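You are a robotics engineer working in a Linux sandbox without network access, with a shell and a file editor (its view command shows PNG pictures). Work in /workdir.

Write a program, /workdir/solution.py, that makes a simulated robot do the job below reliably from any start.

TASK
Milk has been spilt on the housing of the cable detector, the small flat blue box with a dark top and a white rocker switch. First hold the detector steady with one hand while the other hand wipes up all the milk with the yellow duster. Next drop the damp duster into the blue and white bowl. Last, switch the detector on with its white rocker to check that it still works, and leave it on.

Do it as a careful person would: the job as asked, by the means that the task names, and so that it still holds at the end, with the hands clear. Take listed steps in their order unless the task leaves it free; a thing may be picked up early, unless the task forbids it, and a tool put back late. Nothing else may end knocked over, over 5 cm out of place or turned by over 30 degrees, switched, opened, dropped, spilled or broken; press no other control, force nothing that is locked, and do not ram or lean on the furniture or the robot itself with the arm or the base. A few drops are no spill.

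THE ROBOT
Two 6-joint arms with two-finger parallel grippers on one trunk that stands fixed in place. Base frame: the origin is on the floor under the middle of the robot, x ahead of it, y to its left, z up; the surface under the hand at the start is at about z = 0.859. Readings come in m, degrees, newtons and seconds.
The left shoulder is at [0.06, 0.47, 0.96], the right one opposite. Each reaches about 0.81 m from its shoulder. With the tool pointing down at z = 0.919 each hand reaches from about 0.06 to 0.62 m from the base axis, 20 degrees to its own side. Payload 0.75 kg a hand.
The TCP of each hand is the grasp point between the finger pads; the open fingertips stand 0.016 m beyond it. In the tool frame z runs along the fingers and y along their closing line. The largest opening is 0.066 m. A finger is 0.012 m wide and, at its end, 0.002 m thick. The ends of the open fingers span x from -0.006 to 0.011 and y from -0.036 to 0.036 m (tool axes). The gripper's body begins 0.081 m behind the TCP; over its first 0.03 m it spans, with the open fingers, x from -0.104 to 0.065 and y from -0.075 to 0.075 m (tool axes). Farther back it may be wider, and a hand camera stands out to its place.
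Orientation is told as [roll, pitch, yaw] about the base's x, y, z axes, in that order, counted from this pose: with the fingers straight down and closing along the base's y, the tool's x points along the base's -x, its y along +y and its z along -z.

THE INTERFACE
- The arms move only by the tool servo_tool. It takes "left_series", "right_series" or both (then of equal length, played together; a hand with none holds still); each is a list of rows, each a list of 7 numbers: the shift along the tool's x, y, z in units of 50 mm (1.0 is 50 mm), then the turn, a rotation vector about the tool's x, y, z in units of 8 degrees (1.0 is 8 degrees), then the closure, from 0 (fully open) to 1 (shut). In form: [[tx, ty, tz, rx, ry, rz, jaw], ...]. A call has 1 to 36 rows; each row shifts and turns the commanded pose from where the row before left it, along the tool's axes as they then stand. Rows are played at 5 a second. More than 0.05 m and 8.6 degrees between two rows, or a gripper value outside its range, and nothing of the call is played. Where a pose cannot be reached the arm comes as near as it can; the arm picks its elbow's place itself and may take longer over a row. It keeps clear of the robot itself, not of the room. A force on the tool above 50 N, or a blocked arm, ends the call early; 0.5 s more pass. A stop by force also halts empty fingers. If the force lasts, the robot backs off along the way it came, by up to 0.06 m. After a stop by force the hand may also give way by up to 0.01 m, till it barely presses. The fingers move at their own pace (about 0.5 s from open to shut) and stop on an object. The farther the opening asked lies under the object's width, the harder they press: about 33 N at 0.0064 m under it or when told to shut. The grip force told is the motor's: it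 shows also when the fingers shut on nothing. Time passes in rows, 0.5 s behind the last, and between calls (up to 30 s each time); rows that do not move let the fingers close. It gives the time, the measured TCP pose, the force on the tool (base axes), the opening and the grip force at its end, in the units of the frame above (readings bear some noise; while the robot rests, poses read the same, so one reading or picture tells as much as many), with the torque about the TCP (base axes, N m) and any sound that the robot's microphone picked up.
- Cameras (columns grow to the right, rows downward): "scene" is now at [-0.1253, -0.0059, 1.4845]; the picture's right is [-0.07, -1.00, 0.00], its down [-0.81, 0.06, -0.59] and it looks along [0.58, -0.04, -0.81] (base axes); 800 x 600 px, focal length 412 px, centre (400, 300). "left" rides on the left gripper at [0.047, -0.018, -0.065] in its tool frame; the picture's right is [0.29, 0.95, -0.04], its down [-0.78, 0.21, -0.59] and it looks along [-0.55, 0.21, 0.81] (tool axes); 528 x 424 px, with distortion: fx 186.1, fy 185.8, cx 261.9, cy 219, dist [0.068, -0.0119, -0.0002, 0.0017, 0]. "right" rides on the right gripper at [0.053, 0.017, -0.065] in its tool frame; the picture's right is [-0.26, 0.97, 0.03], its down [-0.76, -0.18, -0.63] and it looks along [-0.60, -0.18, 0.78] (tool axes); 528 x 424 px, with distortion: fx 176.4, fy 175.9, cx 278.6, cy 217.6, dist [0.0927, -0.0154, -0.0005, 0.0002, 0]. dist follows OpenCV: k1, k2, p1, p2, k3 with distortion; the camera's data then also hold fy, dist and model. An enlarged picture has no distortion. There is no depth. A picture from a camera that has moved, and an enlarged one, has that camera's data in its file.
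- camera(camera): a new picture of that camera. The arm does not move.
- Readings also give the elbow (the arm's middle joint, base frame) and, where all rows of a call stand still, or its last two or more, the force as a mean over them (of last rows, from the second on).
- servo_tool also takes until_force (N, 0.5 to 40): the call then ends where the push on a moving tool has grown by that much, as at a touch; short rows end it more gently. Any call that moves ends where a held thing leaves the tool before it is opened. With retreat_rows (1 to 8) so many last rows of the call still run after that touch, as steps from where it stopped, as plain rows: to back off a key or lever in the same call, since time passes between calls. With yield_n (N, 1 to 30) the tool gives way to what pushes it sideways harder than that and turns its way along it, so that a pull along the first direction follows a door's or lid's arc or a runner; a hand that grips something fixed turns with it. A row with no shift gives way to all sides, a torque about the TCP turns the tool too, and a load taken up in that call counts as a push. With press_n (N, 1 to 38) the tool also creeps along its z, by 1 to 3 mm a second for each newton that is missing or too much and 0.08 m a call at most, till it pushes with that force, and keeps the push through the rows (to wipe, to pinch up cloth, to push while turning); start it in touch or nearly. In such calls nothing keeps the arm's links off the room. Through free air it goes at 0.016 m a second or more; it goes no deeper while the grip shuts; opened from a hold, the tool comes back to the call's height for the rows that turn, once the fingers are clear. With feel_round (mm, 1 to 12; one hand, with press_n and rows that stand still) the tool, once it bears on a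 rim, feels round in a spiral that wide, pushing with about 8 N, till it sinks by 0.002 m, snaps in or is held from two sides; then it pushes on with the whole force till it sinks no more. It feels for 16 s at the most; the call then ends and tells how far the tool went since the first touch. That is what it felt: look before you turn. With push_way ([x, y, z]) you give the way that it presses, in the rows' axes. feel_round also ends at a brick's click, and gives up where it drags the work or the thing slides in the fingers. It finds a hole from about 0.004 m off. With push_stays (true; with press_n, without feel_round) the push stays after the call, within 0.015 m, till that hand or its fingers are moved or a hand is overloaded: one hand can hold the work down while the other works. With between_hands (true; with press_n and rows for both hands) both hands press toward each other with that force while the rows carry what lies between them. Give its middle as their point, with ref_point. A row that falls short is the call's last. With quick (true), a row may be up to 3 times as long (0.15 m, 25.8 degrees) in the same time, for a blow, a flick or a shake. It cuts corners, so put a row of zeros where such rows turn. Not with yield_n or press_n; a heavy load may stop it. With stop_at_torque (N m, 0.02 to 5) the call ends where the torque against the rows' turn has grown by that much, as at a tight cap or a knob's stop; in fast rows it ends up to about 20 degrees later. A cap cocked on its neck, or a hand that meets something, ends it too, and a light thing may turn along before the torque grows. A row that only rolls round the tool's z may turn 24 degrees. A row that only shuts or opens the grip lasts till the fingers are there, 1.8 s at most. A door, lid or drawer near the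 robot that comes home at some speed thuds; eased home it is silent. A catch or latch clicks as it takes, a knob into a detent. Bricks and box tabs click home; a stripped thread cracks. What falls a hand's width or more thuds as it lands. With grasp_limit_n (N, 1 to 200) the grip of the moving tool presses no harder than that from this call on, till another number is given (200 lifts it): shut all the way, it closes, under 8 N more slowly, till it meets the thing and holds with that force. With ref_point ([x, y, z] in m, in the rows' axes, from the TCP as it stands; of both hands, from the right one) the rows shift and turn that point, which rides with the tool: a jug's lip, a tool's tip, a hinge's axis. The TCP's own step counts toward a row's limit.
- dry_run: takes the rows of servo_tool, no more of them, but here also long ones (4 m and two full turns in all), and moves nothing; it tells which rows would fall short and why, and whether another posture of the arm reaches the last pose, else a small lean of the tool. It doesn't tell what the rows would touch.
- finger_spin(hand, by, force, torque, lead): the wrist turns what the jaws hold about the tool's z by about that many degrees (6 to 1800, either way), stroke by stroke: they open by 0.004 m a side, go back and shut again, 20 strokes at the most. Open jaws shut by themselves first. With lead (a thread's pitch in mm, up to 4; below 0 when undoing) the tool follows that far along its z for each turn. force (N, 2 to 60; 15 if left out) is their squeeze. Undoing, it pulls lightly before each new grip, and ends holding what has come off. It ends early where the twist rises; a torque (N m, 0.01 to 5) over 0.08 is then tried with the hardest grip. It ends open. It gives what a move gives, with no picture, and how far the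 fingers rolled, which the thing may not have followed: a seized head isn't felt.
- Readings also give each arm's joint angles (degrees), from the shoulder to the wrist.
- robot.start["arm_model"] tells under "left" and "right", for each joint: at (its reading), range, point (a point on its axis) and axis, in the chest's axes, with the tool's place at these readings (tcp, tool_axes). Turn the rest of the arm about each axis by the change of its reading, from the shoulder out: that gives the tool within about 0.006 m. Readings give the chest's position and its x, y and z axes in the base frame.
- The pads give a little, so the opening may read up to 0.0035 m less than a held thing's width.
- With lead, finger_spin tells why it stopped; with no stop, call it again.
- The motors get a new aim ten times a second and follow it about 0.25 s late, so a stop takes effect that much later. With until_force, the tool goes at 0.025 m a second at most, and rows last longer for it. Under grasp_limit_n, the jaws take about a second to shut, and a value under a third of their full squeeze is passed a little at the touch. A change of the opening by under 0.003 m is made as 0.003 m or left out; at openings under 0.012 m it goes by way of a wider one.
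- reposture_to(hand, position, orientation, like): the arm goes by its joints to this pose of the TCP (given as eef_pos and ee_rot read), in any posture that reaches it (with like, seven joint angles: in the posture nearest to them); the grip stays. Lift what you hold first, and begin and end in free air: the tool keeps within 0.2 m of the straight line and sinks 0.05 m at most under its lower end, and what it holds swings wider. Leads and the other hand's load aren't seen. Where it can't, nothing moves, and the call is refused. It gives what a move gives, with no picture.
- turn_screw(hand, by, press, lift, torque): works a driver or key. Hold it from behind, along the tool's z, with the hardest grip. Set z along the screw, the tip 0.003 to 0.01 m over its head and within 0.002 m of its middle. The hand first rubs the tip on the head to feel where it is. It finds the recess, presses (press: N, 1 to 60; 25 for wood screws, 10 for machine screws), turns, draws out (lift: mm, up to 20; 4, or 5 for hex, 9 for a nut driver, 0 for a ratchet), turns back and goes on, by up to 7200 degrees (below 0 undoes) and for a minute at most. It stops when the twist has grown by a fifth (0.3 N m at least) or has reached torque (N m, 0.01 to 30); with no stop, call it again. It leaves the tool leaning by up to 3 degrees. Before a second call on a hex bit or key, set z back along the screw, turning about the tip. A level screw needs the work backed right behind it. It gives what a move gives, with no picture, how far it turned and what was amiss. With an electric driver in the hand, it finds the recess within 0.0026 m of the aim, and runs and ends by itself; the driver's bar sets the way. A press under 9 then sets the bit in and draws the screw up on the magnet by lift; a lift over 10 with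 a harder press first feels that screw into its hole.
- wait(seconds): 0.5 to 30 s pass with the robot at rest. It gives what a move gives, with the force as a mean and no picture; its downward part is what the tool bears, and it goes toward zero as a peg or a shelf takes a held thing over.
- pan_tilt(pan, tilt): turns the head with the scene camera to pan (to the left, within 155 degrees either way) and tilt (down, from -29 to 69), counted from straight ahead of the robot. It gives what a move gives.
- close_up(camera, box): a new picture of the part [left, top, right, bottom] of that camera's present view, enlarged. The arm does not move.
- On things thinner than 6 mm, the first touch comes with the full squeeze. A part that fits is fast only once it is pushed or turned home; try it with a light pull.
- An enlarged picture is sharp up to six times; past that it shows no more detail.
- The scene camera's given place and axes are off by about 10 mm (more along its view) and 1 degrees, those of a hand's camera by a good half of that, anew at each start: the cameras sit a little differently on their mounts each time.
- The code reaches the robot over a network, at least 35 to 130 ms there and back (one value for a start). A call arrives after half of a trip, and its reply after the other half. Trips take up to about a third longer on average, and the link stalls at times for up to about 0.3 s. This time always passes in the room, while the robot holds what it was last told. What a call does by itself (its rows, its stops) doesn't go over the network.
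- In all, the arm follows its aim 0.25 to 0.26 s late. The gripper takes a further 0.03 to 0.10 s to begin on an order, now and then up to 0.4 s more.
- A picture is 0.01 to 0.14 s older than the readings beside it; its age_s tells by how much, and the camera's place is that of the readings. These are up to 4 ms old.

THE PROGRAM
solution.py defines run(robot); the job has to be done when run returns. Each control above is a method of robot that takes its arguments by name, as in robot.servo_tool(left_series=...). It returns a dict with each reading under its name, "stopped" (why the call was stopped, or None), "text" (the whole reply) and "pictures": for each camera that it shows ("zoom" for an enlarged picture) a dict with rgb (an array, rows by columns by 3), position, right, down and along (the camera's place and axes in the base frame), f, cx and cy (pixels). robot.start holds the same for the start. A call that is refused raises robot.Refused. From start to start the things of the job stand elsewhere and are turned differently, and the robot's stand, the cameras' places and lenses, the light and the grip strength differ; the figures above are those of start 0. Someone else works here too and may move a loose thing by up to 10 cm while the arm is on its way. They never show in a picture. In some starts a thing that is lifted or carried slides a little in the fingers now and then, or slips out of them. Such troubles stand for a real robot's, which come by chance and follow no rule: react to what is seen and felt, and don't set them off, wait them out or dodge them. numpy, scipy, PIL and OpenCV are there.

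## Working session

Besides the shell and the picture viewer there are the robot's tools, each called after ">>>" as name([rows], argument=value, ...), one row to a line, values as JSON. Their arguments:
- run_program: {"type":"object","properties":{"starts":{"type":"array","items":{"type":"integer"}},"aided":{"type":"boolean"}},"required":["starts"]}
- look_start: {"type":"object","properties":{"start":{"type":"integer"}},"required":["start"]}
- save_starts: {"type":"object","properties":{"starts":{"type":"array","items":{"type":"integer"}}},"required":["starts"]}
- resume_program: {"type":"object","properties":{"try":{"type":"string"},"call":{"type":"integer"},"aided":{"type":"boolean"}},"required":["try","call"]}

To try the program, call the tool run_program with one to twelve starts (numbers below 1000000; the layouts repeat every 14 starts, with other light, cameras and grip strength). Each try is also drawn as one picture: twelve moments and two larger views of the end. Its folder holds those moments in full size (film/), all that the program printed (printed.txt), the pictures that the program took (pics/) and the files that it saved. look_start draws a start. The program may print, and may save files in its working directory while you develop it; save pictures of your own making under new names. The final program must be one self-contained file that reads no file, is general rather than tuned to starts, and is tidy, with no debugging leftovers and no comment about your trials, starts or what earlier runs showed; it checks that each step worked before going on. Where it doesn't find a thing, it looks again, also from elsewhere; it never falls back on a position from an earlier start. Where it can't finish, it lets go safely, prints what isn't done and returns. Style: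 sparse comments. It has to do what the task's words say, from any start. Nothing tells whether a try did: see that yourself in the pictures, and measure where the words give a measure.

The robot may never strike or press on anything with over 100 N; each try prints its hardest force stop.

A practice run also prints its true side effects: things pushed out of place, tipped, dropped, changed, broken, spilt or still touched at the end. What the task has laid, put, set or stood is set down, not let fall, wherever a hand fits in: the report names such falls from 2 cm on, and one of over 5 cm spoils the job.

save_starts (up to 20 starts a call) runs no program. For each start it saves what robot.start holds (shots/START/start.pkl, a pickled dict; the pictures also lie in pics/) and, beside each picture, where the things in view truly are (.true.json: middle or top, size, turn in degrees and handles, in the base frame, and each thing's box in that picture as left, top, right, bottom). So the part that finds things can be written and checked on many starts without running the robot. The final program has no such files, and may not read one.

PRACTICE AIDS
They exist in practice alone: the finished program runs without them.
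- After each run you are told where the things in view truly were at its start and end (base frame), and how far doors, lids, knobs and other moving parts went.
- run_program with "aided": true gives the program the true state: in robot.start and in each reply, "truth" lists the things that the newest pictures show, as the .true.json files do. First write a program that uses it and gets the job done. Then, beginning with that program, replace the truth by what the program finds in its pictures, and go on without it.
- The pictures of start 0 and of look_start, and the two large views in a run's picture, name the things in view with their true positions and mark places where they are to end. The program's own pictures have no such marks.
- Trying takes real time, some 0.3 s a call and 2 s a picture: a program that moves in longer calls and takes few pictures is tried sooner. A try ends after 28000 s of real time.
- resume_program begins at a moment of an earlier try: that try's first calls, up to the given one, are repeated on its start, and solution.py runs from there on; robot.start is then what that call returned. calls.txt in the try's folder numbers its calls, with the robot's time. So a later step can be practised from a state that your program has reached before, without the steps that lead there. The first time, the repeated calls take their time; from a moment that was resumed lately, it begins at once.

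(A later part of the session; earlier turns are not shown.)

View /workdir/dev/m0.png

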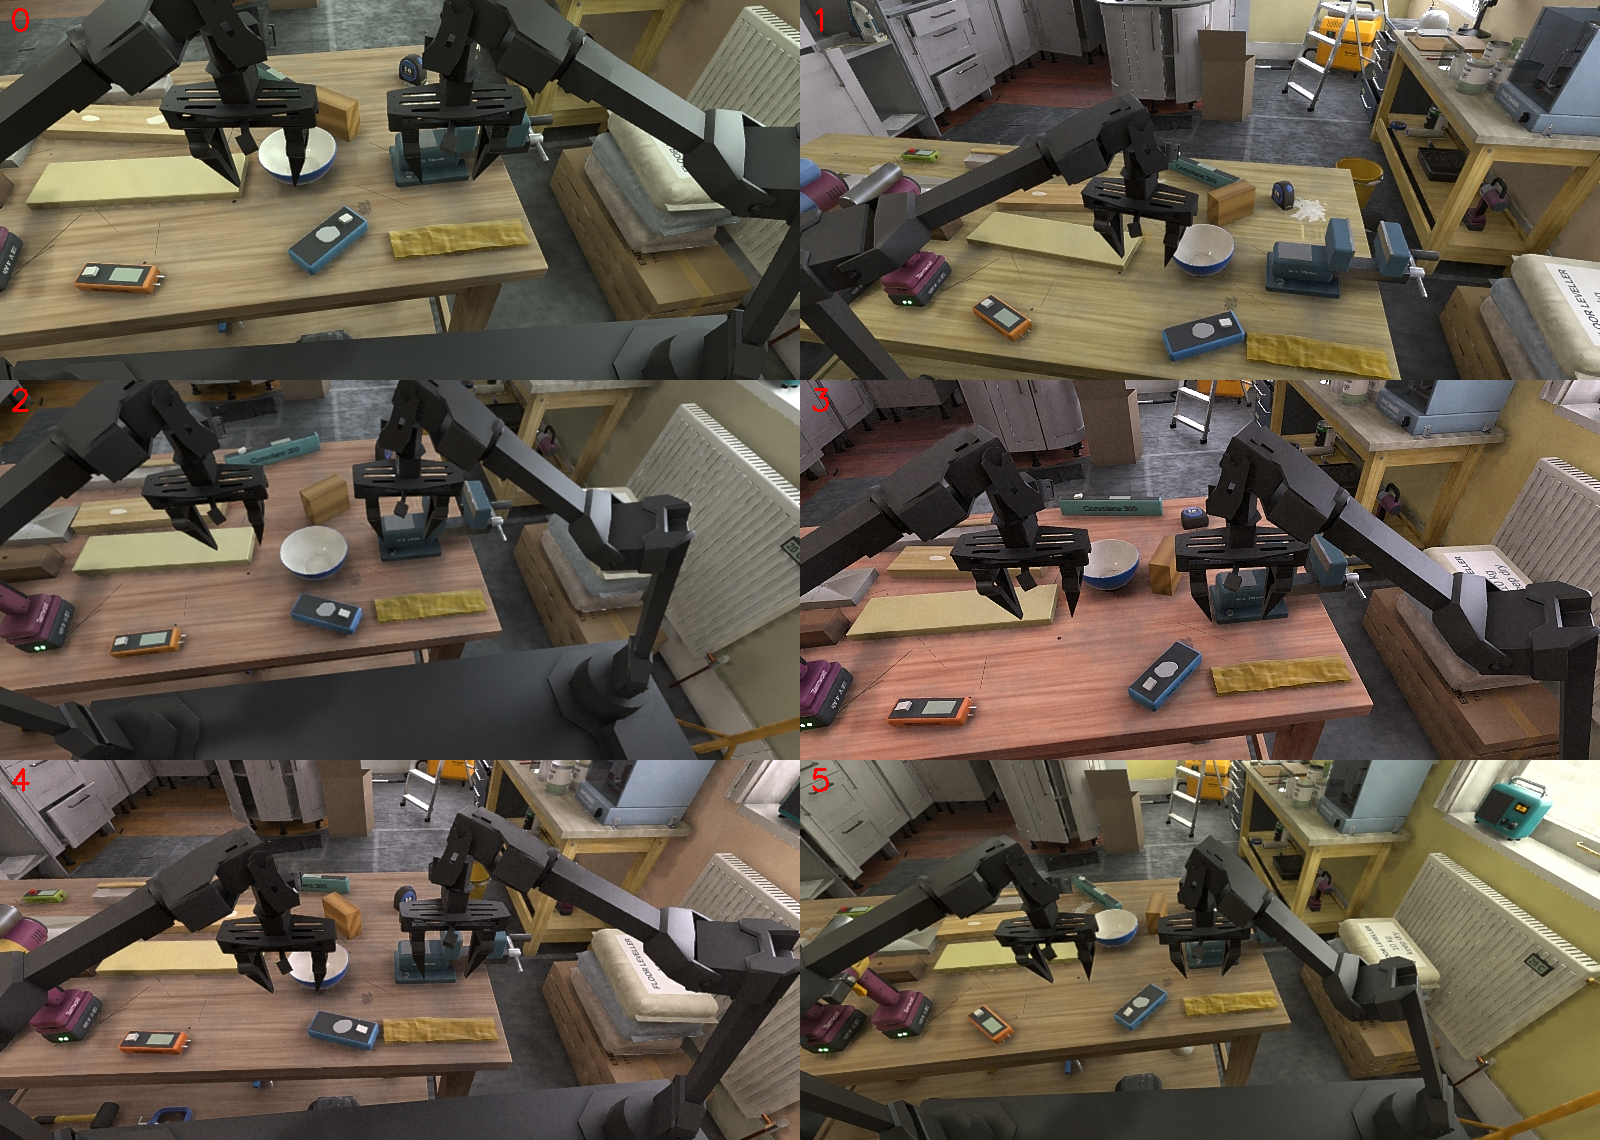

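View /workdir/dev/m6.png

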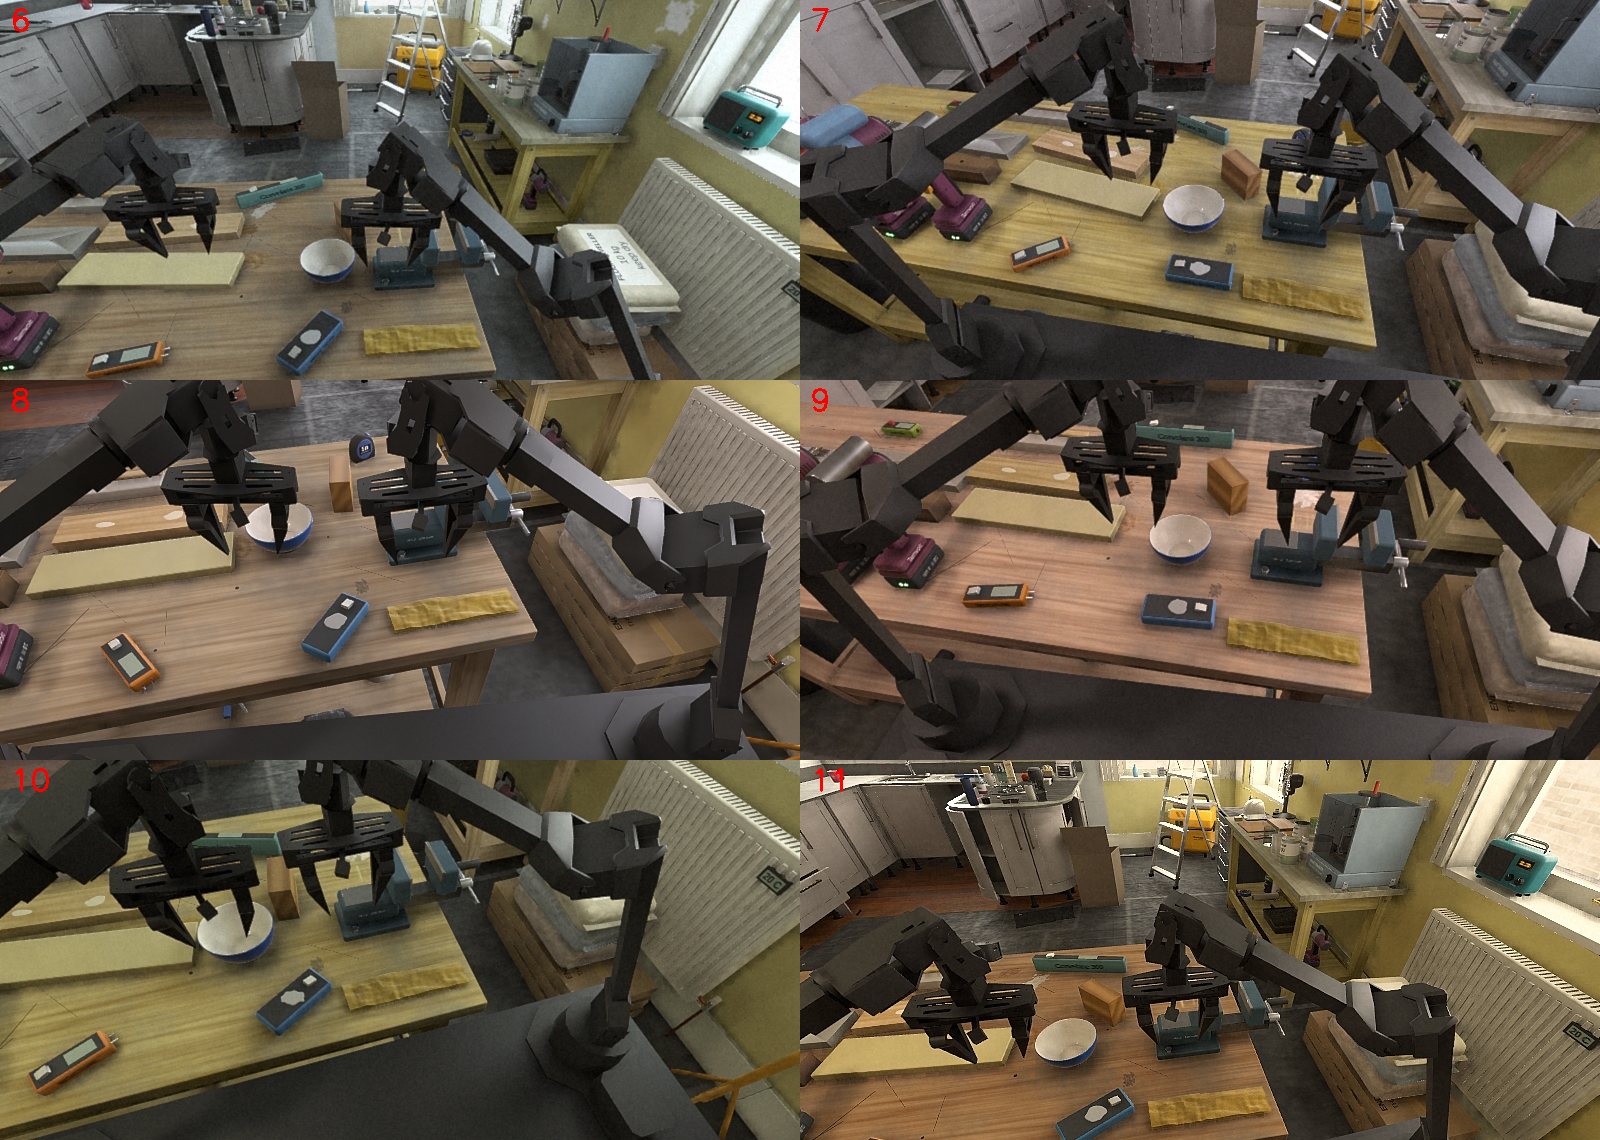

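```bash
cd /workdir && cat > dev/lib0.py <<'E'
import pickle
import numpy as np, cv2
from scipy.spatial.transform import Rotation as Rot
R0=np.diag([-1.,1.,-1.])
def rot_of(rpy): return Rot.from_euler('xyz',rpy,degrees=True).as_matrix()@R0
def rpy_of(R): return Rot.from_matrix(R@R0).as_euler('xyz',degrees=True)
def pose(r,h): return np.array(r[h+'_eef_pos']),rot_of(r[h+'_ee_rot'])
def project(p,P):
    P=np.atleast_2d(P)-p['position']
    A=np.array([p['right'],p['down'],p['along']])
    c=P@A.T
    x,y=c[:,0]/c[:,2],c[:,1]/c[:,2]
    if p.get('dist') is not None:
        k1,k2,p1,p2,k3=p['dist'];r2=x*x+y*y;g=1+k1*r2+k2*r2**2+k3*r2**3
        x,y=x*g+2*p1*x*y+p2*(r2+2*x*x),y*g+p1*(r2+2*y*y)+2*p2*x*y
    return np.c_[p['f']*x+p['cx'],p.get('fy',p['f'])*y+p['cy']]
def show(r,h,tag=''):
    print(tag,'t',r['time'],h,r[h+'_eef_pos'],r[h+'_ee_rot'],'F',r[h+'_ft_force'],'w',r[h+'_gripper_width'],r[h+'_finger_force'],'stop',r['stopped'],list(r.get('pictures',{})))
def rows_between(p,R,p2,R2,jaw,step=.03,turn=6.):
    rv=Rot.from_matrix(R.T@R2).as_rotvec()
    n=int(max(1,np.ceil(np.linalg.norm(p2-p)/step),np.ceil(np.degrees(np.linalg.norm(rv))/turn)))
    out=[];Rc=R
    for i in range(n):
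        out.append([*(Rc.T@(p2-p)/n/.05),*(np.degrees(rv)/n/8),jaw])
        Rc=Rc@Rot.from_rotvec(rv/n).as_matrix()
    return [[float(v) for v in r] for r in out]
def thing(r,name):
    t=r['truth'];t=t['things'] if isinstance(t,dict) else t
    for o in t:
        if o['name']==name: return o
def zoom(robot,sc,P,w=134):
    u,v=project(sc,np.array(P))[0]
    return robot.close_up(camera='scene',box=[int(u-w/2),int(v-w*3/8),int(u+w/2),int(v+w*3/8)])
E
cat > dev/e1.py <<'E'
def run(robot):
    s=robot.start
    det=thing(s,'cable detector');du=thing(s,'yellow duster')
    sc=s['pictures']['scene']
    r=zoom(robot,sc,det['centre']);print(r['text']);print({k:(v.shape if k=='rgb' else v) for k,v in r['pictures']['zoom'].items()})
    r=zoom(robot,sc,du['centre'],180)
    r=zoom(robot,sc,np.array(s['left_eef_pos'])+[0,0,.06],220)
    for i in range(3):
        r=robot.servo_tool(left_series=[[0,0,0,0,0,0,0]]*2);show(r,'left','still')
    print(r['text'],r.keys())
    for i in range(3):
        r=robot.servo_tool(left_series=[[0,0,.5,0,0,0,0]]*2);show(r,'left','down50')
    for i in range(3):
        r=robot.servo_tool(left_series=[[0,0,-.5,0,0,0,0]]*2);show(r,'left','up50')
    for i in range(6):
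        r=robot.servo_tool(left_series=[[-.04,0,0,0,0,0,1]]);show(r,'left','x+2')
    for i in range(6):
        r=robot.servo_tool(left_series=[[.04,0,0,0,0,0,1]]);show(r,'left','x-2')
    r=robot.servo_tool(left_series=[[0,0,0,0,0,15/8,1]]*6);show(r,'left','roll90')
    r=zoom(robot,sc,np.array(s['left_eef_pos'])+[0,0,.06],260)
    r=robot.dry_run(left_series=[[0,0,3,0,0,0,1],[10,0,0,0,0,0,1]]);print(r)
    r=robot.pan_tilt(pan=5,tilt=50);print(r['text'],r['pictures'].keys())
    r=robot.camera(camera='left');print(r['text'],r['pictures'].keys())
E
cat dev/lib0.py dev/e1.py > solution.py
```

```text
(no output)
```

>>> run_program(starts=[0], aided=true)

```text
start 0: the program ran to its end; ended at 23 s after 29 calls; force stops 0; side effects: none; picture: runs/002_start0/film.png
truly, at the start (base frame, m): yellow duster middle [0.359, -0.152, 0.86], its own corners [[0.333, -0.283, 0.86], [0.333, -0.282, 0.862], [0.318, -0.027, 0.862], [0.316, -0.025, 0.86]], 53% lying open; cable detector middle [0.364, 0.094, 0.874], turned 135.0 degrees; cereal bowl middle [0.566, 0.158, 0.891], turned 162.0 degrees; cable detector switch middle [0.396, 0.061, 0.893], turned to -12.0 degrees (shut -12.0, open 12.0); vice jaw middle [0.58, -0.282, 0.959], slid to 0.0 (shut 0.0, open 0.064); moisture meter middle [0.304, 0.455, 0.872], turned -98.0 degrees
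truly, at the end (base frame, m): yellow duster middle [0.359, -0.152, 0.86], its own corners [[0.333, -0.283, 0.86], [0.333, -0.282, 0.862], [0.318, -0.027, 0.862], [0.316, -0.025, 0.86]], 53% lying open; cable detector middle [0.364, 0.094, 0.874], turned 135.0 degrees; cereal bowl middle [0.566, 0.158, 0.891], turned 162.0 degrees; cable detector switch middle [0.396, 0.061, 0.893], turned to -12.0 degrees (shut -12.0, open 12.0); vice jaw middle [0.58, -0.282, 0.959], slid to 0.0 (shut 0.0, open 0.064); moisture meter middle [0.304, 0.455, 0.872], turned -98.0 degrees
truly, parts that move: cable detector switch turns from -12 (shut) to 12 (open) degrees: -12 at the start, -12 to -12 on the way, -12 at the end; vice jaw slides from 0 (shut) to 64 (open) mm: 0 at the start, 0 to 0 on the way, 0 at the end; moisture meter switch turns from -12 (shut) to 12 (open) degrees: -12 at the start, -12 to -12 on the way, -12 at the end
 None []
x-2 t 17.3 left [0.266, 0.1314, 1.1437] [0.1, 0.2, -0.1] F [5.4, -5.5, 9.1] w 0.0 25.7 stop None []
x-2 t 18.1 left [0.2639, 0.1307, 1.1414] [0.4, 0.4, 0.0] F [6.2, -8.7, 10.1] w 0.0 25.8 stop None []
x-2 t 19.0 left [0.2621, 0.13, 1.139] [0.7, 0.6, 0.0] F [6.2, -9.3, 7.7] w 0.0 25.6 stop None []
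x-2 t 19.8 left [0.2605, 0.1296, 1.1375] [0.9, 0.7, 0.0] F [8.5, -13.5, 11.2] w 0.0 26.0 stop None []
roll90 t 21.6 left [0.2598, 0.1293, 1.1375] [-0.7, 0.9, -89.6] F [8.1, -13.6, 8.3] w 0.0 26.1 stop None []
{'stopped': None, 'text': 'every row is in reach', 'every row is in reach': '', 'truth': [{'name': 'yellow duster', 'centre': [0.359, -0.152, 0.86], 'corners': [[0.403, -0.279, 0.86], [0.386, -0.019, 0.86], [0.316, -0.025, 0.86], [0.333, -0.283, 0.86]], 'top_z': 0.864, 'own_corners': [[0.333, -0.283, 0.86], [0.333, -0.282, 0.862], [0.318, -0.027, 0.862], [0.316, -0.025, 0.86]], 'lies_open': 0.53}, {'name': 'cable detector', 'centre': [0.364, 0.094, 0.874], 'size': [0.15, 0.065, 0.03], 'yaw': 135.0, 'tilt': 0, 'foot_top_z': [0.859, 0.889]}, {'name': 'cereal bowl', 'centre': [0.566, 0.158, 0.891], 'size': [0.16, 0.157, 0.064], 'yaw': 162.0, 'tilt': 0, 'foot_top_z': [0.859, 0.923]}, {'name': 'cable detector switch', 'centre': [0.396, 0.061, 0.893], 'handles': [[0.397, 0.061, 0.897]], 'moves': 'turns', 'axis': [-0.71, -0.7, 0.0], 'pivot': [0.396, 0.061, 0.891], 'now': -12.0, 'shut_open': [-12.0, 12.0]}, {'name': 'vice jaw', 'centre': [0.58, -0.282, 0.959], 'moves': 'slides', 'axis': [-0.07, 1.0, 0.0], 'now': 0.0, 'shut_open': [0.0, 0.064]}, {'name': 'moisture meter', 'centre': [0.304, 0.455, 0.872], 'size': [0.144, 0.05, 0.026], 'yaw': -98.0, 'tilt': 0, 'foot_top_z': [0.859, 0.885]}], 'pictures': {}}
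time: 23.1
left_eef_pos: [0.2598, 0.1293, 1.1375]
left_ee_rot: [-0.7, 0.9, -90.0]
left_ft_force: [5.1, -8.6, 3.8]
left_wrist_torque: [-0.04, 0.02, -0.02]
left_gripper_width: 0.0
left_finger_force: 25.6
left_joint angles: [59.5, 10.6, 0.0, 61.3, 0.2, 109.3, -30.4]
left_elbow: [0.1179, 0.3719, 1.2441]
right_eef_pos: [0.2741, -0.0958, 1.1193]
right_ee_rot: [-0.8, 0.4, 0.0]
right_ft_force: [2.3, 4.5, 3.5]
right_wrist_torque: [-0.01, 0.02, 0.01]
right_gripper_width: 0.0661
right_finger_force: 0.1
right_joint angles: [60.2, 17.8, 0.0, 54.4, 0.0, 108.7, 60.2]
right_elbow: [0.1341, -0.341, 1.2267]
chest position: [0.0001, -0.0, 0.9601]
chest axes: [[1.0, 0.0, 0.0], [0.0, 1.0, 0.0], [0.0, 0.0, 1.0]]
head pan, tilt: [5.0, 50.0] dict_keys([])
taken dict_keys(['left'])
```

```bash
cd /workdir && ls runs/002_start0 runs/002_start0/*/ && grep -v '^right_\|^chest\|^left_\|truth' runs/002_start0/printed.txt | cut -c1-400; head -20 runs/002_start0/calls.txt | cut -c1-200
```

```text
runs/002_start0:
calls.txt
film
film.png
pics
printed.txt
solution.py

runs/002_start0/film/:
00_0s.png
01_0s.png
02_5s.png
03_5s.png
04_11s.png
05_11s.png
06_16s.png
07_16s.png
08_22s.png
09_22s.png
10_23s.png
11_23s.png

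runs/002_start0/pics/:
000_left.json
000_left.png
000_right.json
000_right.png
000_scene.json
000_scene.png
001_zoom.json
001_zoom.png
002_zoom.json
002_zoom.png
003_zoom.json
003_zoom.png
030_zoom.json
030_zoom.png
033_left.json
033_left.png
5.94 times; it has an f, cx and cy of its own
{'position': array([-0.1253, -0.0059,  1.4845]), 'right': array([-0.072 , -0.9974,  0.    ]), 'down': array([-0.8083,  0.0583, -0.5858]), 'along': array([ 0.5843, -0.0422, -0.8104]), 'f': 2446.4, 'cx': 827.7, 'cy': 404.0, 'age_s': 0.025, 'rgb': (600, 800, 3)}
still t 1.4 left [0.2586, 0.1312, 1.1422] [0.4, 0.4, -0.1] F [1.7, -3.9, 3.1] w 0.0661 0.0 stop None []
still t 2.4 left [0.2586, 0.1312, 1.1422] [0.4, 0.4, -0.1] F [0.5, -3.4, 3.3] w 0.0661 0.0 stop None []
still t 3.4 left [0.2586, 0.1312, 1.1422] [0.4, 0.4, -0.1] F [1.5, -4.1, 2.5] w 0.0661 0.1 stop None []
time: 3.4
left joints allow a turn about the tool's z of: [230.0, -110.0]
down50 t 4.4 left [0.2597, 0.13, 1.0848] [1.5, 1.0, 0.0] F [9.7, -16.4, 7.0] w 0.0661 0.1 stop None []
down50 t 5.4 left [0.259, 0.1309, 1.0351] [1.5, 1.0, 0.0] F [8.7, -16.0, 4.4] w 0.0661 0.1 stop None []
down50 t 6.4 left [0.2579, 0.1323, 0.9931] [0.6, 0.5, -0.1] F [3.9, -8.9, 4.0] w 0.0661 0.1 stop None []
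up50 t 7.4 left [0.2584, 0.132, 1.0291] [1.7, 1.1, 0.0] F [0.7, -1.7, -6.9] w 0.0661 0.2 stop None []
up50 t 8.4 left [0.259, 0.1315, 1.0837] [1.2, 0.8, 0.0] F [-1.1, 3.6, -7.8] w 0.0661 0.1 stop None []
up50 t 9.4 left [0.2585, 0.1328, 1.1442] [0.0, 0.1, 0.0] F [-9.6, 14.7, -11.6] w 0.0661 0.1 stop None []
x+2 t 10.7 left [0.2593, 0.1319, 1.1455] [-0.1, 0.1, 0.0] F [-9.7, 13.6, -12.7] w 0.0 25.7 stop None []
x+2 t 11.5 left [0.261, 0.1326, 1.1453] [-0.1, 0.1, 0.0] F [-9.5, 14.2, -11.9] w 0.0 25.8 stop None []
x+2 t 12.3 left [0.2633, 0.1328, 1.145] [-0.1, 0.1, 0.0] F [-8.4, 13.8, -11.2] w 0.0 25.9 stop None []
x+2 t 13.2 left [0.2649, 0.1322, 1.1456] [-0.2, 0.0, 0.0] F [-9.0, 14.6, -13.2] w 0.0 25.7 stop None []
x+2 t 14.0 left [0.2668, 0.1313, 1.1451] [-0.2, 0.0, 0.0] F [-9.6, 14.1, -13.5] w 0.0 26.2 stop None []
x+2 t 14.8 left [0.2684, 0.1323, 1.1451] [-0.2, 0.0, 0.0] F [-8.4, 11.6, -9.2] w 0.0 26.0 stop None []
x-2 t 15.6 left [0.2682, 0.1322, 1.1451] [-0.2, 0.0, -0.1] F [-3.5, 7.3, -3.7] w 0.0 25.7 stop None []
x-2 t 16.5 left [0.2677, 0.1318, 1.1449] [-0.1, 0.0, -0.1] F [3.3, -2.8, 5.7] w 0.0 25.8 stop None []
x-2 t 17.3 left [0.266, 0.1314, 1.1437] [0.1, 0.2, -0.1] F [5.4, -5.5, 9.1] w 0.0 25.7 stop None []
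x-2 t 18.1 left [0.2639, 0.1307, 1.1414] [0.4, 0.4, 0.0] F [6.2, -8.7, 10.1] w 0.0 25.8 stop None []
x-2 t 19.0 left [0.2621, 0.13, 1.139] [0.7, 0.6, 0.0] F [6.2, -9.3, 7.7] w 0.0 25.6 stop None []
x-2 t 19.8 left [0.2605, 0.1296, 1.1375] [0.9, 0.7, 0.0] F [8.5, -13.5, 11.2] w 0.0 26.0 stop None []
roll90 t 21.6 left [0.2598, 0.1293, 1.1375] [-0.7, 0.9, -89.6] F [8.1, -13.6, 8.3] w 0.0 26.1 stop None []
time: 23.1
head pan, tilt: [5.0, 50.0] dict_keys([])
taken dict_keys(['left'])
1 0.1 s close_up
2 0.2 s close_up
3 0.3 s close_up
4 1.4 s servo_tool
5 2.4 s servo_tool
6 3.4 s servo_tool
7 4.4 s servo_tool
8 5.4 s servo_tool
9 6.4 s servo_tool
10 7.4 s servo_tool
11 8.4 s servo_tool
12 9.4 s servo_tool
13 10.7 s servo_tool
14 11.5 s servo_tool
15 12.3 s servo_tool
16 13.2 s servo_tool
17 14.0 s servo_tool
18 14.8 s servo_tool
19 15.6 s servo_tool
20 16.5 s servo_tool
```

```bash
cd /workdir && cat > dev/mo.py <<'E'
import sys,cv2,numpy as np
# mo.py out cols width files...
out,cols,w=sys.argv[1],int(sys.argv[2]),int(sys.argv[3])
ims=[]
for f in sys.argv[4:]:
    im=cv2.imread(f);h=int(w*.75)
    s=min(w/im.shape[1],h/im.shape[0])
    im=cv2.resize(im,None,fx=s,fy=s,interpolation=cv2.INTER_AREA if s<1 else cv2.INTER_CUBIC)
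    c=np.zeros((h,w,3),np.uint8);c[:im.shape[0],:im.shape[1]]=im[:h,:w]
    p=f.split('/');t=(p[1]+' ' if p[0]=='runs' else '')+p[-1][:-4]
    cv2.putText(c,t,(3,12),0,.4,(0,0,255),1)
    ims.append(c)
while len(ims)%cols: ims.append(ims[0]*0)
cv2.imwrite(out,np.vstack([np.hstack(ims[i:i+cols]) for i in range(0,len(ims),cols)]))
E
P=runs/002_start0/pics; python3 dev/mo.py dev/v.png 3 528 $P/*zoom.png $P/033_left.png runs/002_start0/film/11_23s.png
```

```text
(no output)
```

View /workdir/dev/v.png

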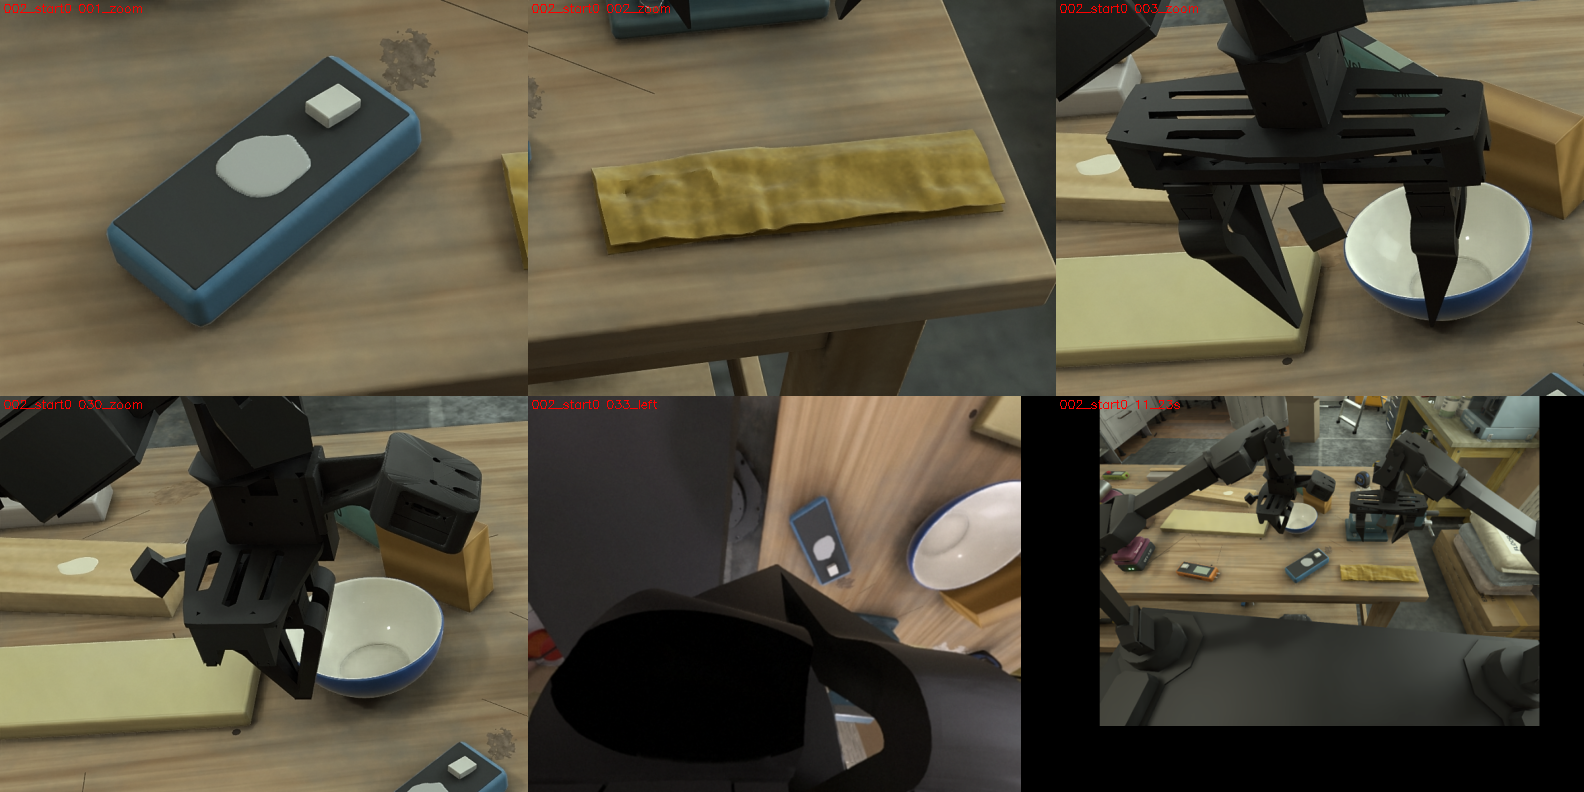

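```bash
cd /workdir && cat >> dev/lib0.py <<'E'
SH={'left':np.array([.06,.47,.96]),'right':np.array([.06,-.47,.96])}
def frame(az,tilt,spin=0):
    # fingers lean by tilt toward azimuth az; spin 0: bracket on the upper side
    return (Rot.from_euler('z',az,degrees=True)*Rot.from_euler('y',-tilt,degrees=True)*Rot.from_euler('z',spin,degrees=True)).as_matrix()@R0
class Arm:
    def __init__(s,robot,h):
        s.robot,s.h=robot,h;s.r=robot.start;s.sync();s.jaw=0 if robot.start[h+'_gripper_width']>.03 else 1
    def sync(s): s.p,s.R=pose(s.r,s.h)
    def call(s,rows,tag='',**k):
        s.r=s.robot.servo_tool(**{s.h+'_series':rows},**k);show(s.r,s.h,tag)
        ex=[l for l in s.r['text'].split('\n') if not l.startswith(('left_','right_','chest','head','time','left joints','right joints'))]
        if ex: print('   ',ex)
        return s.r
    def go(s,p,R=None,jaw=None,step=.03,tag='',still=0,**k):
        R=s.R if R is None else R
        if jaw is not None: s.jaw=jaw
        p=np.array(p,float)
        rows=rows_between(s.p,s.R,p,R,s.jaw,step)+[[0,0,0,0,0,0,s.jaw]]*still
        r=s.call(rows,tag,**k);s.p,s.R=p,R
        print('    err mm',np.round((pose(r,s.h)[0]-p)*1000,1),np.round(Rot.from_matrix(pose(r,s.h)[1]@R.T).as_rotvec(degrees=True),1),r[s.h+'_joint angles'])
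        if r['stopped']: s.sync()
        return r
    def wait(s,t):
        s.r=s.robot.wait(seconds=t);show(s.r,s.h,'wait');print('    err mm',np.round((pose(s.r,s.h)[0]-s.p)*1000,1))
UP=np.array([0,0,1.])
E
cat > dev/e2.py <<'E'
def run(robot):
    s=robot.start
    det=thing(s,'cable detector');du=thing(s,'yellow duster')
    sc=s['pictures']['scene']
    L,Rr=Arm(robot,'left'),Arm(robot,'right')
    Rr.go([.25,-.42,1.1],frame(20,0),tag='park')
    c=np.array(du['centre'])+[0,.01,0]
    R=frame(-80,38)
    tip=np.array([.011,0,.016])
    g=c-R@tip
    L.go(g+UP*.08,R,jaw=.25,tag='above')
    L.wait(1);L.wait(2)
    robot.camera(camera='left')
    L.go(g+UP*.025,step=.01,tag='near')
    L.wait(1);L.wait(2)
    zoom(robot,sc,c+UP*.03,180)
    for i in range(8):
        L.go(L.p-UP*.005,step=.0025,tag='down')
    zoom(robot,sc,c+UP*.03,180)
    robot.camera(camera='left')
    L.call([[0,0,0,0,0,0,1]],'shut');L.jaw=1
    zoom(robot,sc,c+UP*.03,180)
    L.go(L.p+UP*.06,step=.015,tag='lift')
    zoom(robot,sc,c+UP*.03,180)
    L.go(L.p+UP*.14,step=.02,tag='lift')
    zoom(robot,sc,c+UP*.12,220)
    robot.camera(camera='left')
    print(thing(robot.camera(camera='scene'),'yellow duster'))
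E
cat dev/lib0.py dev/e2.py > solution.py
```

```text
(no output)
```

>>> run_program(starts=[0], aided=true)

```text
start 0: the program ran to its end; ended at 37 s after 27 calls; force stops 0; side effects: none; picture: runs/003_start0/film.png
truly, at the start (base frame, m): yellow duster middle [0.359, -0.152, 0.86], its own corners [[0.333, -0.283, 0.86], [0.333, -0.282, 0.862], [0.318, -0.027, 0.862], [0.316, -0.025, 0.86]], 53% lying open; cable detector middle [0.364, 0.094, 0.874], turned 135.0 degrees; cereal bowl middle [0.566, 0.158, 0.891], turned 162.0 degrees; cable detector switch middle [0.396, 0.061, 0.893], turned to -12.0 degrees (shut -12.0, open 12.0); vice jaw middle [0.58, -0.282, 0.959], slid to 0.0 (shut 0.0, open 0.064); moisture meter middle [0.304, 0.455, 0.872], turned -98.0 degrees
truly, at the end (base frame, m): yellow duster middle [0.381, -0.146, 0.86], its own corners [[0.351, -0.277, 0.86], [0.352, -0.276, 0.862], [0.345, -0.02, 0.862], [0.343, -0.019, 0.86]], 53% lying open; cable detector middle [0.364, 0.094, 0.874], turned 135.0 degrees; cereal bowl middle [0.566, 0.158, 0.891], turned 162.0 degrees; cable detector switch middle [0.396, 0.061, 0.893], turned to -12.0 degrees (shut -12.0, open 12.0); vice jaw middle [0.58, -0.282, 0.959], slid to 0.0 (shut 0.0, open 0.064); vice handle middle [0.614, -0.36, 0.903], turned to 0.0 degrees (shut 0.0, open 2880.0); oak block middle [0.713, 0.092, 0.901], turned 56.0 degrees
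truly, parts that move: cable detector switch turns from -12 (shut) to 12 (open) degrees: -12 at the start, -12 to -12 on the way, -12 at the end; vice jaw slides from 0 (shut) to 64 (open) mm: 0 at the start, 0 to 0 on the way, 0 at the end; vice handle turns from 0 (shut) to 2880 (open) degrees: 0 at the start, 0 to 0 on the way, 0 at the end
 left [0.3583, -0.1415, 0.9055] [0.4, -38.1, -80.0] F [2.9, -3.6, 5.8] w 0.0501 0.1 stop None []
    err mm [-0.5 -0.7  6.1] [-0.  -0.3  0.2] [60.7, 49.3, 0.0, 49.9, 16.1, 45.4, -26.9]
down t 19.5 left [0.3584, -0.1422, 0.9003] [0.4, -38.2, -80.0] F [-1.5, 0.5, 4.8] w 0.0501 0.0 stop None []
    err mm [-0.4 -1.4  5.9] [-0.1 -0.3  0.2] [60.7, 49.7, 0.0, 50.1, 16.3, 44.7, -27.1]
down t 20.9 left [0.3582, -0.1416, 0.8959] [0.3, -38.1, -79.9] F [-4.9, 9.3, 3.2] w 0.0501 0.0 stop None []
    err mm [-0.6 -0.8  6.5] [-0.1 -0.3  0.3] [60.7, 49.8, 0.0, 50.8, 16.5, 44.0, -27.4]
down t 22.1 left [0.3583, -0.142, 0.8902] [0.3, -38.0, -79.9] F [-4.0, 5.2, 4.4] w 0.0501 0.1 stop None []
    err mm [-0.5 -1.2  5.8] [ 0.  -0.2  0.3] [60.7, 50.4, 0.0, 50.8, 16.7, 43.6, -27.6]
down t 23.3 left [0.359, -0.1428, 0.8872] [0.4, -38.3, -79.9] F [1.4, -3.3, 6.6] w 0.0501 0.1 stop None []
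    err mm [ 0.2 -2.   7.8] [-0.2 -0.4  0.3] [60.7, 50.6, 0.0, 51.0, 16.8, 42.9, -27.8]
down t 24.5 left [0.3588, -0.1429, 0.8825] [0.5, -38.3, -80.1] F [2.6, -3.9, 6.0] w 0.0501 0.0 stop None []
    err mm [ 0.  -2.1  8.1] [-0.2 -0.4  0.2] [60.7, 50.9, 0.0, 51.4, 17.1, 42.3, -28.3]
down t 26.2 left [0.3592, -0.1435, 0.8811] [-0.1, -38.6, -79.6] F [-8.6, 13.5, 5.9] w 0.049 0.0 stop None []
    err mm [ 0.4 -2.7 11.7] [-0.6 -0.   0.3] [60.6, 51.1, 0.0, 51.4, 17.8, 41.9, -28.5]
down t 27.4 left [0.3597, -0.1447, 0.881] [0.0, -39.1, -79.5] F [-3.3, 5.3, 9.3] w 0.049 0.6 stop None []
    err mm [ 0.9 -3.9 16.6] [-1.1 -0.2  0.5] [60.6, 51.1, 0.0, 51.6, 18.2, 41.2, -28.9]
shut t 33.3 left [0.3588, -0.1461, 0.8807] [0.1, -39.4, -79.8] F [-6.7, 10.2, 7.1] w 0.0 1.5 stop None []
lift t 35.0 left [0.3564, -0.139, 0.8949] [-0.9, -35.3, -79.6] F [0.4, -1.3, -8.2] w 0.0 0.0 stop None []
    err mm [ -2.4   1.8 -29.5] [ 2.5  1.2 -0.1] [60.6, 51.2, 0.0, 47.1, 15.5, 49.2, -26.0]
lift t 36.9 left [0.3572, -0.1398, 1.0288] [0.3, -37.9, -80.4] F [-7.5, 12.1, -1.4] w 0.0 0.0 stop None []
    ['left hand out of reach, approached as far as the arm can: row 6 (row 6: the arm is stretched; short by 0.018 m and 0.0 degrees)']
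    err mm [ -1.6   1.  -35.6] [ 0.1 -0.2 -0.2] [60.6, 54.6, 0.0, 15.6, 12.2, 73.8, -19.3]
{'name': 'yellow duster', 'centre': [0.381, -0.146, 0.86], 'corners': [[0.413, -0.014, 0.86], [0.343, -0.019, 0.86], [0.351, -0.277, 0.86], [0.421, -0.275, 0.86]], 'top_z': 0.865, 'own_corners': [[0.351, -0.277, 0.86], [0.352, -0.276, 0.862], [0.345, -0.02, 0.862], [0.343, -0.019, 0.86]], 'lies_open': 0.53}
```

```bash
cd /workdir && head -18 runs/003_start0/printed.txt; P=runs/003_start0/pics; python3 dev/mo.py dev/v.png 3 480 $(ls $P/*.png | grep -v 000_ | head -6)
```

```text
park t 2.8 right [0.2525, -0.4185, 1.0991] [0.8, -0.1, 19.9] F [10.8, 2.6, 6.6] w 0.0661 0.1 stop None []
    err mm [ 2.5  1.5 -0.9] [ 0.8  0.2 -0.1] [14.1, -29.7, 0.0, 110.3, 0.9, 99.3, -5.7]
above t 6.4 left [0.3559, -0.1379, 0.9602] [0.2, -37.3, -79.8] F [-13.6, 22.6, -1.7] w 0.0501 0.1 stop None []
    err mm [-2.9  2.9  0.8] [ 0.7 -0.   0.3] [60.7, 47.2, 0.0, 43.1, 13.8, 54.8, -23.5]
wait t 8.0 left [0.3563, -0.1385, 0.9605] [0.1, -37.4, -79.8] F [-14.3, 23.8, -1.9] w 0.0501 0.1 stop None []
    err mm [-2.5  2.3  1.1]
wait t 10.6 left [0.3563, -0.1385, 0.9605] [0.1, -37.4, -79.8] F [-14.2, 23.1, -2.1] w 0.0501 0.1 stop None []
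    err mm [-2.5  2.3  1.1]
near t 12.5 left [0.358, -0.1422, 0.9114] [0.5, -38.2, -80.1] F [1.3, -3.7, 6.2] w 0.0501 0.1 stop None []
    err mm [-0.8 -1.4  7. ] [-0.1 -0.4  0.2] [60.7, 49.1, 0.0, 49.1, 15.8, 46.2, -26.6]
wait t 14.1 left [0.358, -0.1422, 0.9113] [0.5, -38.2, -80.1] F [2.0, -3.6, 6.0] w 0.0501 0.0 stop None []
    err mm [-0.8 -1.4  6.9]
wait t 16.7 left [0.358, -0.1422, 0.9113] [0.5, -38.2, -80.1] F [1.9, -3.7, 6.5] w 0.0501 0.0 stop None []
    err mm [-0.8 -1.4  6.9]
down t 18.2 left [0.3583, -0.1415, 0.9055] [0.4, -38.1, -80.0] F [2.9, -3.6, 5.8] w 0.0501 0.1 stop None []
    err mm [-0.5 -0.7  6.1] [-0.  -0.3  0.2] [60.7, 49.3, 0.0, 49.9, 16.1, 45.4, -26.9]
down t 19.5 left [0.3584, -0.1422, 0.9003] [0.4, -38.2, -80.0] F [-1.5, 0.5, 4.8] w 0.0501 0.0 stop None []
    err mm [-0.4 -1.4  5.9] [-0.1 -0.3  0.2] [60.7, 49.7, 0.0, 50.1, 16.3, 44.7, -27.1]
```

View /workdir/dev/v.png

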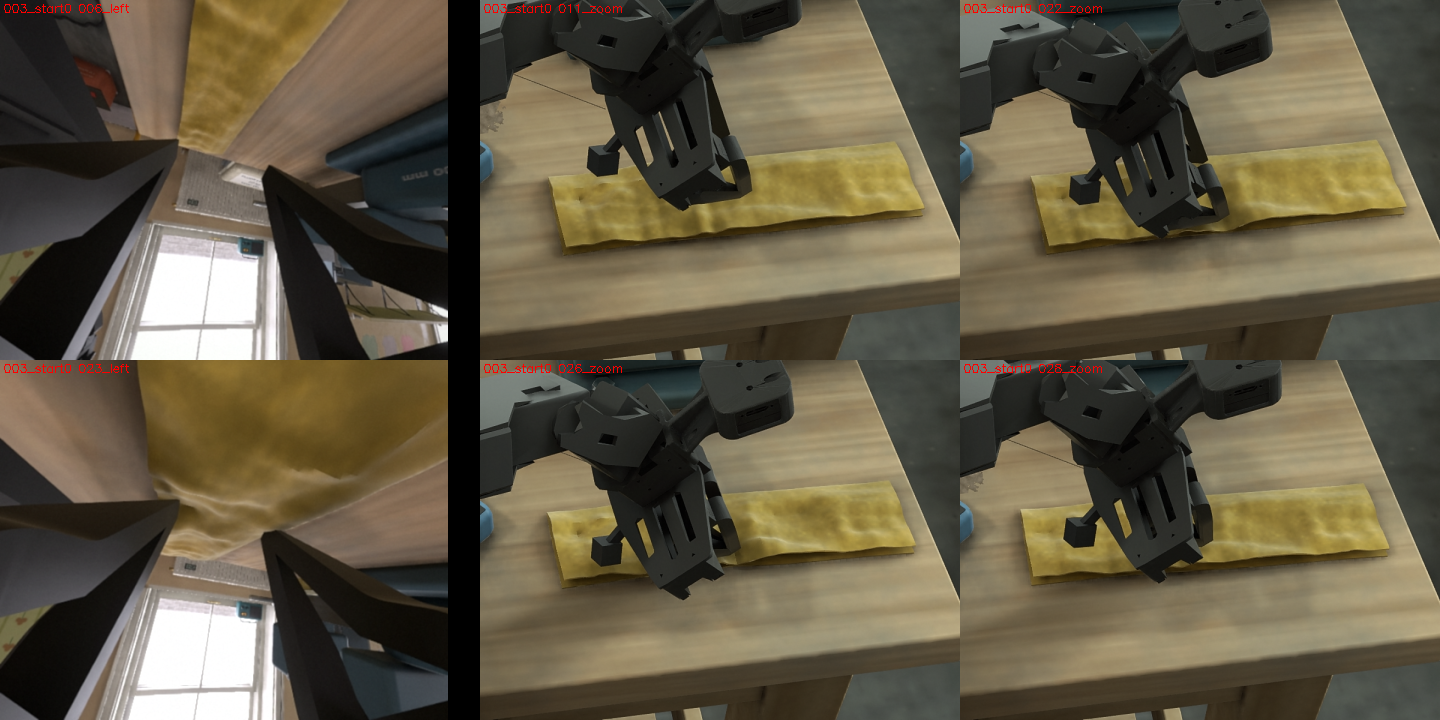

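```bash
cd /workdir && cat > dev/e2.py <<'E'
def run(robot):
    s=robot.start
    det=thing(s,'cable detector');du=thing(s,'yellow duster')
    sc=s['pictures']['scene']
    L,Rr=Arm(robot,'left'),Arm(robot,'right')
    Rr.go([.36,-.40,.96],frame(90,15),tag='park')
    c=np.array(du['centre'])+[0,.01,0]
    R=frame(-86,36)
    tip=np.array([.011,0,.016])
    g=c-R@tip
    L.go(g+UP*.06,R,jaw=.35,tag='above')
    L.go(g-UP*.005,step=.01,tag='near')
    robot.close_up(camera='right',box=[190,60,370,200])
    way=[float(v) for v in R.T@-UP]
    L.call([[0,0,0,0,0,0,.35]]*10,'press',press_n=10,push_way=way)
    robot.close_up(camera='right',box=[190,60,370,200])
    L.call([[0,0,0,0,0,0,.35]]*6+[[0,0,0,0,0,0,1]]*6,'press shut',press_n=10,push_way=way);L.jaw=1
    robot.close_up(camera='right',box=[190,60,370,200])
    L.sync()
    L.go(L.p+UP*.06,step=.015,tag='lift')
    robot.close_up(camera='right',box=[190,60,370,200])
    L.go(L.p+[0,.08,.14],step=.02,tag='lift')
    zoom(robot,sc,L.p-UP*.05,220)
    robot.camera(camera='left')
    print(thing(robot.camera(camera='scene'),'yellow duster'))
E
cat dev/lib0.py dev/e2.py > solution.py
cat > dev/last.sh <<'E'
#!/bin/bash
# last.sh cols width [sed range]
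D=$(ls -d runs/*/ | tail -1); P=${D}pics
python3 dev/mo.py dev/v.png $1 $2 $(ls $P/*.png | grep -v /000_ | sed -n "${3:-1,12}p")
E
chmod +x dev/last.sh
```

```text
(no output)
```

>>> run_program(starts=[0], aided=true)

```text
start 0: the program ran to its end; ended at 21 s after 14 calls; force stops 0; side effects: none; picture: runs/004_start0/film.png
truly, at the start (base frame, m): yellow duster middle [0.359, -0.152, 0.86], its own corners [[0.333, -0.283, 0.86], [0.333, -0.282, 0.862], [0.318, -0.027, 0.862], [0.316, -0.025, 0.86]], 53% lying open; cable detector middle [0.364, 0.094, 0.874], turned 135.0 degrees; cereal bowl middle [0.566, 0.158, 0.891], turned 162.0 degrees; cable detector switch middle [0.396, 0.061, 0.893], turned to -12.0 degrees (shut -12.0, open 12.0); vice jaw middle [0.58, -0.282, 0.959], slid to 0.0 (shut 0.0, open 0.064); moisture meter middle [0.304, 0.455, 0.872], turned -98.0 degrees
truly, at the end (base frame, m): yellow duster middle [0.378, -0.152, 0.86], its own corners [[0.351, -0.283, 0.86], [0.351, -0.282, 0.862], [0.339, -0.027, 0.862], [0.337, -0.025, 0.86]], 52% lying open; cable detector middle [0.364, 0.094, 0.874], turned 135.0 degrees; cereal bowl middle [0.566, 0.158, 0.891], turned 162.0 degrees; cable detector switch middle [0.396, 0.061, 0.893], turned to -12.0 degrees (shut -12.0, open 12.0); vice jaw middle [0.58, -0.282, 0.959], slid to 0.0 (shut 0.0, open 0.064); vice handle middle [0.614, -0.36, 0.903], turned to 0.0 degrees (shut 0.0, open 2880.0); oak block middle [0.713, 0.092, 0.901], turned 56.0 degrees
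truly, parts that move: cable detector switch turns from -12 (shut) to 12 (open) degrees: -12 at the start, -12 to -12 on the way, -12 at the end; vice jaw slides from 0 (shut) to 64 (open) mm: 0 at the start, 0 to 0 on the way, 0 at the end; vice handle turns from 0 (shut) to 2880 (open) degrees: 0 at the start, 0 to 0 on the way, 0 at the end
park t 3.8 right [0.3579, -0.3973, 0.9636] [-0.6, -15.9, 90.3] F [2.9, -0.2, 7.0] w 0.0661 0.1 stop None []
    err mm [-2.1  2.7  3.6] [ 0.9 -0.6  0.1] [3.5, -8.0, 0.0, 119.4, 17.1, 68.0, -93.1]
above t 7.6 left [0.3579, -0.1404, 0.941] [-0.1, -35.8, -85.7] F [-16.1, 25.4, -3.0] w 0.0431 0.1 stop None []
    err mm [-1.1  1.1  1.6] [0.2 0.1 0.2] [59.6, 51.8, 0.0, 37.3, 17.5, 59.2, -30.9]
near t 9.6 left [0.3586, -0.1419, 0.8818] [0.4, -36.2, -86.4] F [1.4, -3.4, 6.6] w 0.0431 0.0 stop None []
    err mm [-0.4 -0.4  7.4] [-0.2 -0.3 -0.2] [59.6, 53.6, 0.0, 45.5, 19.9, 49.4, -35.4]
press t 12.3 left [0.36, -0.146, 0.8807] [0.3, -37.9, -85.6] F [7.5, -12.8, 14.0] w 0.0431 0.3 stop None []
press shut t 16.4 left [0.358, -0.148, 0.88] [0.4, -38.5, -86.2] F [-2.6, 3.3, 14.3] w 0.0 26.2 stop None []
lift t 18.0 left [0.3577, -0.1421, 0.9043] [-0.4, -35.1, -85.8] F [-9.7, 15.6, -3.1] w 0.0 25.8 stop None []
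    err mm [ -0.3   5.9 -35.7] [ 3.3  0.9 -0.1] [59.7, 53.7, 0.0, 40.4, 18.4, 55.2, -32.8]
lift t 20.5 left [0.3616, -0.0728, 1.0313] [-1.2, -33.8, -85.4] F [-0.3, -1.8, -7.8] w 0.0 25.9 stop None []
    err mm [  3.6  -4.8 -48.7] [ 4.6  1.6 -0.1] [55.5, 36.4, 0.0, 47.6, 18.6, 67.6, -33.1]
{'name': 'yellow duster', 'centre': [0.378, -0.152, 0.86], 'corners': [[0.421, -0.28, 0.86], [0.406, -0.019, 0.86], [0.337, -0.025, 0.86], [0.351, -0.283, 0.86]], 'top_z': 0.865, 'own_corners': [[0.351, -0.283, 0.86], [0.351, -0.282, 0.862], [0.339, -0.027, 0.862], [0.337, -0.025, 0.86]], 'lies_open': 0.52}
```

```bash
cd /workdir && dev/last.sh 3 440 1,6; head -6 $(ls -d runs/*/ | tail -1)printed.txt
```

```text
park t 3.8 right [0.3579, -0.3973, 0.9636] [-0.6, -15.9, 90.3] F [2.9, -0.2, 7.0] w 0.0661 0.1 stop None []
    err mm [-2.1  2.7  3.6] [ 0.9 -0.6  0.1] [3.5, -8.0, 0.0, 119.4, 17.1, 68.0, -93.1]
above t 7.6 left [0.3579, -0.1404, 0.941] [-0.1, -35.8, -85.7] F [-16.1, 25.4, -3.0] w 0.0431 0.1 stop None []
    err mm [-1.1  1.1  1.6] [0.2 0.1 0.2] [59.6, 51.8, 0.0, 37.3, 17.5, 59.2, -30.9]
near t 9.6 left [0.3586, -0.1419, 0.8818] [0.4, -36.2, -86.4] F [1.4, -3.4, 6.6] w 0.0431 0.0 stop None []
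    err mm [-0.4 -0.4  7.4] [-0.2 -0.3 -0.2] [59.6, 53.6, 0.0, 45.5, 19.9, 49.4, -35.4]
```

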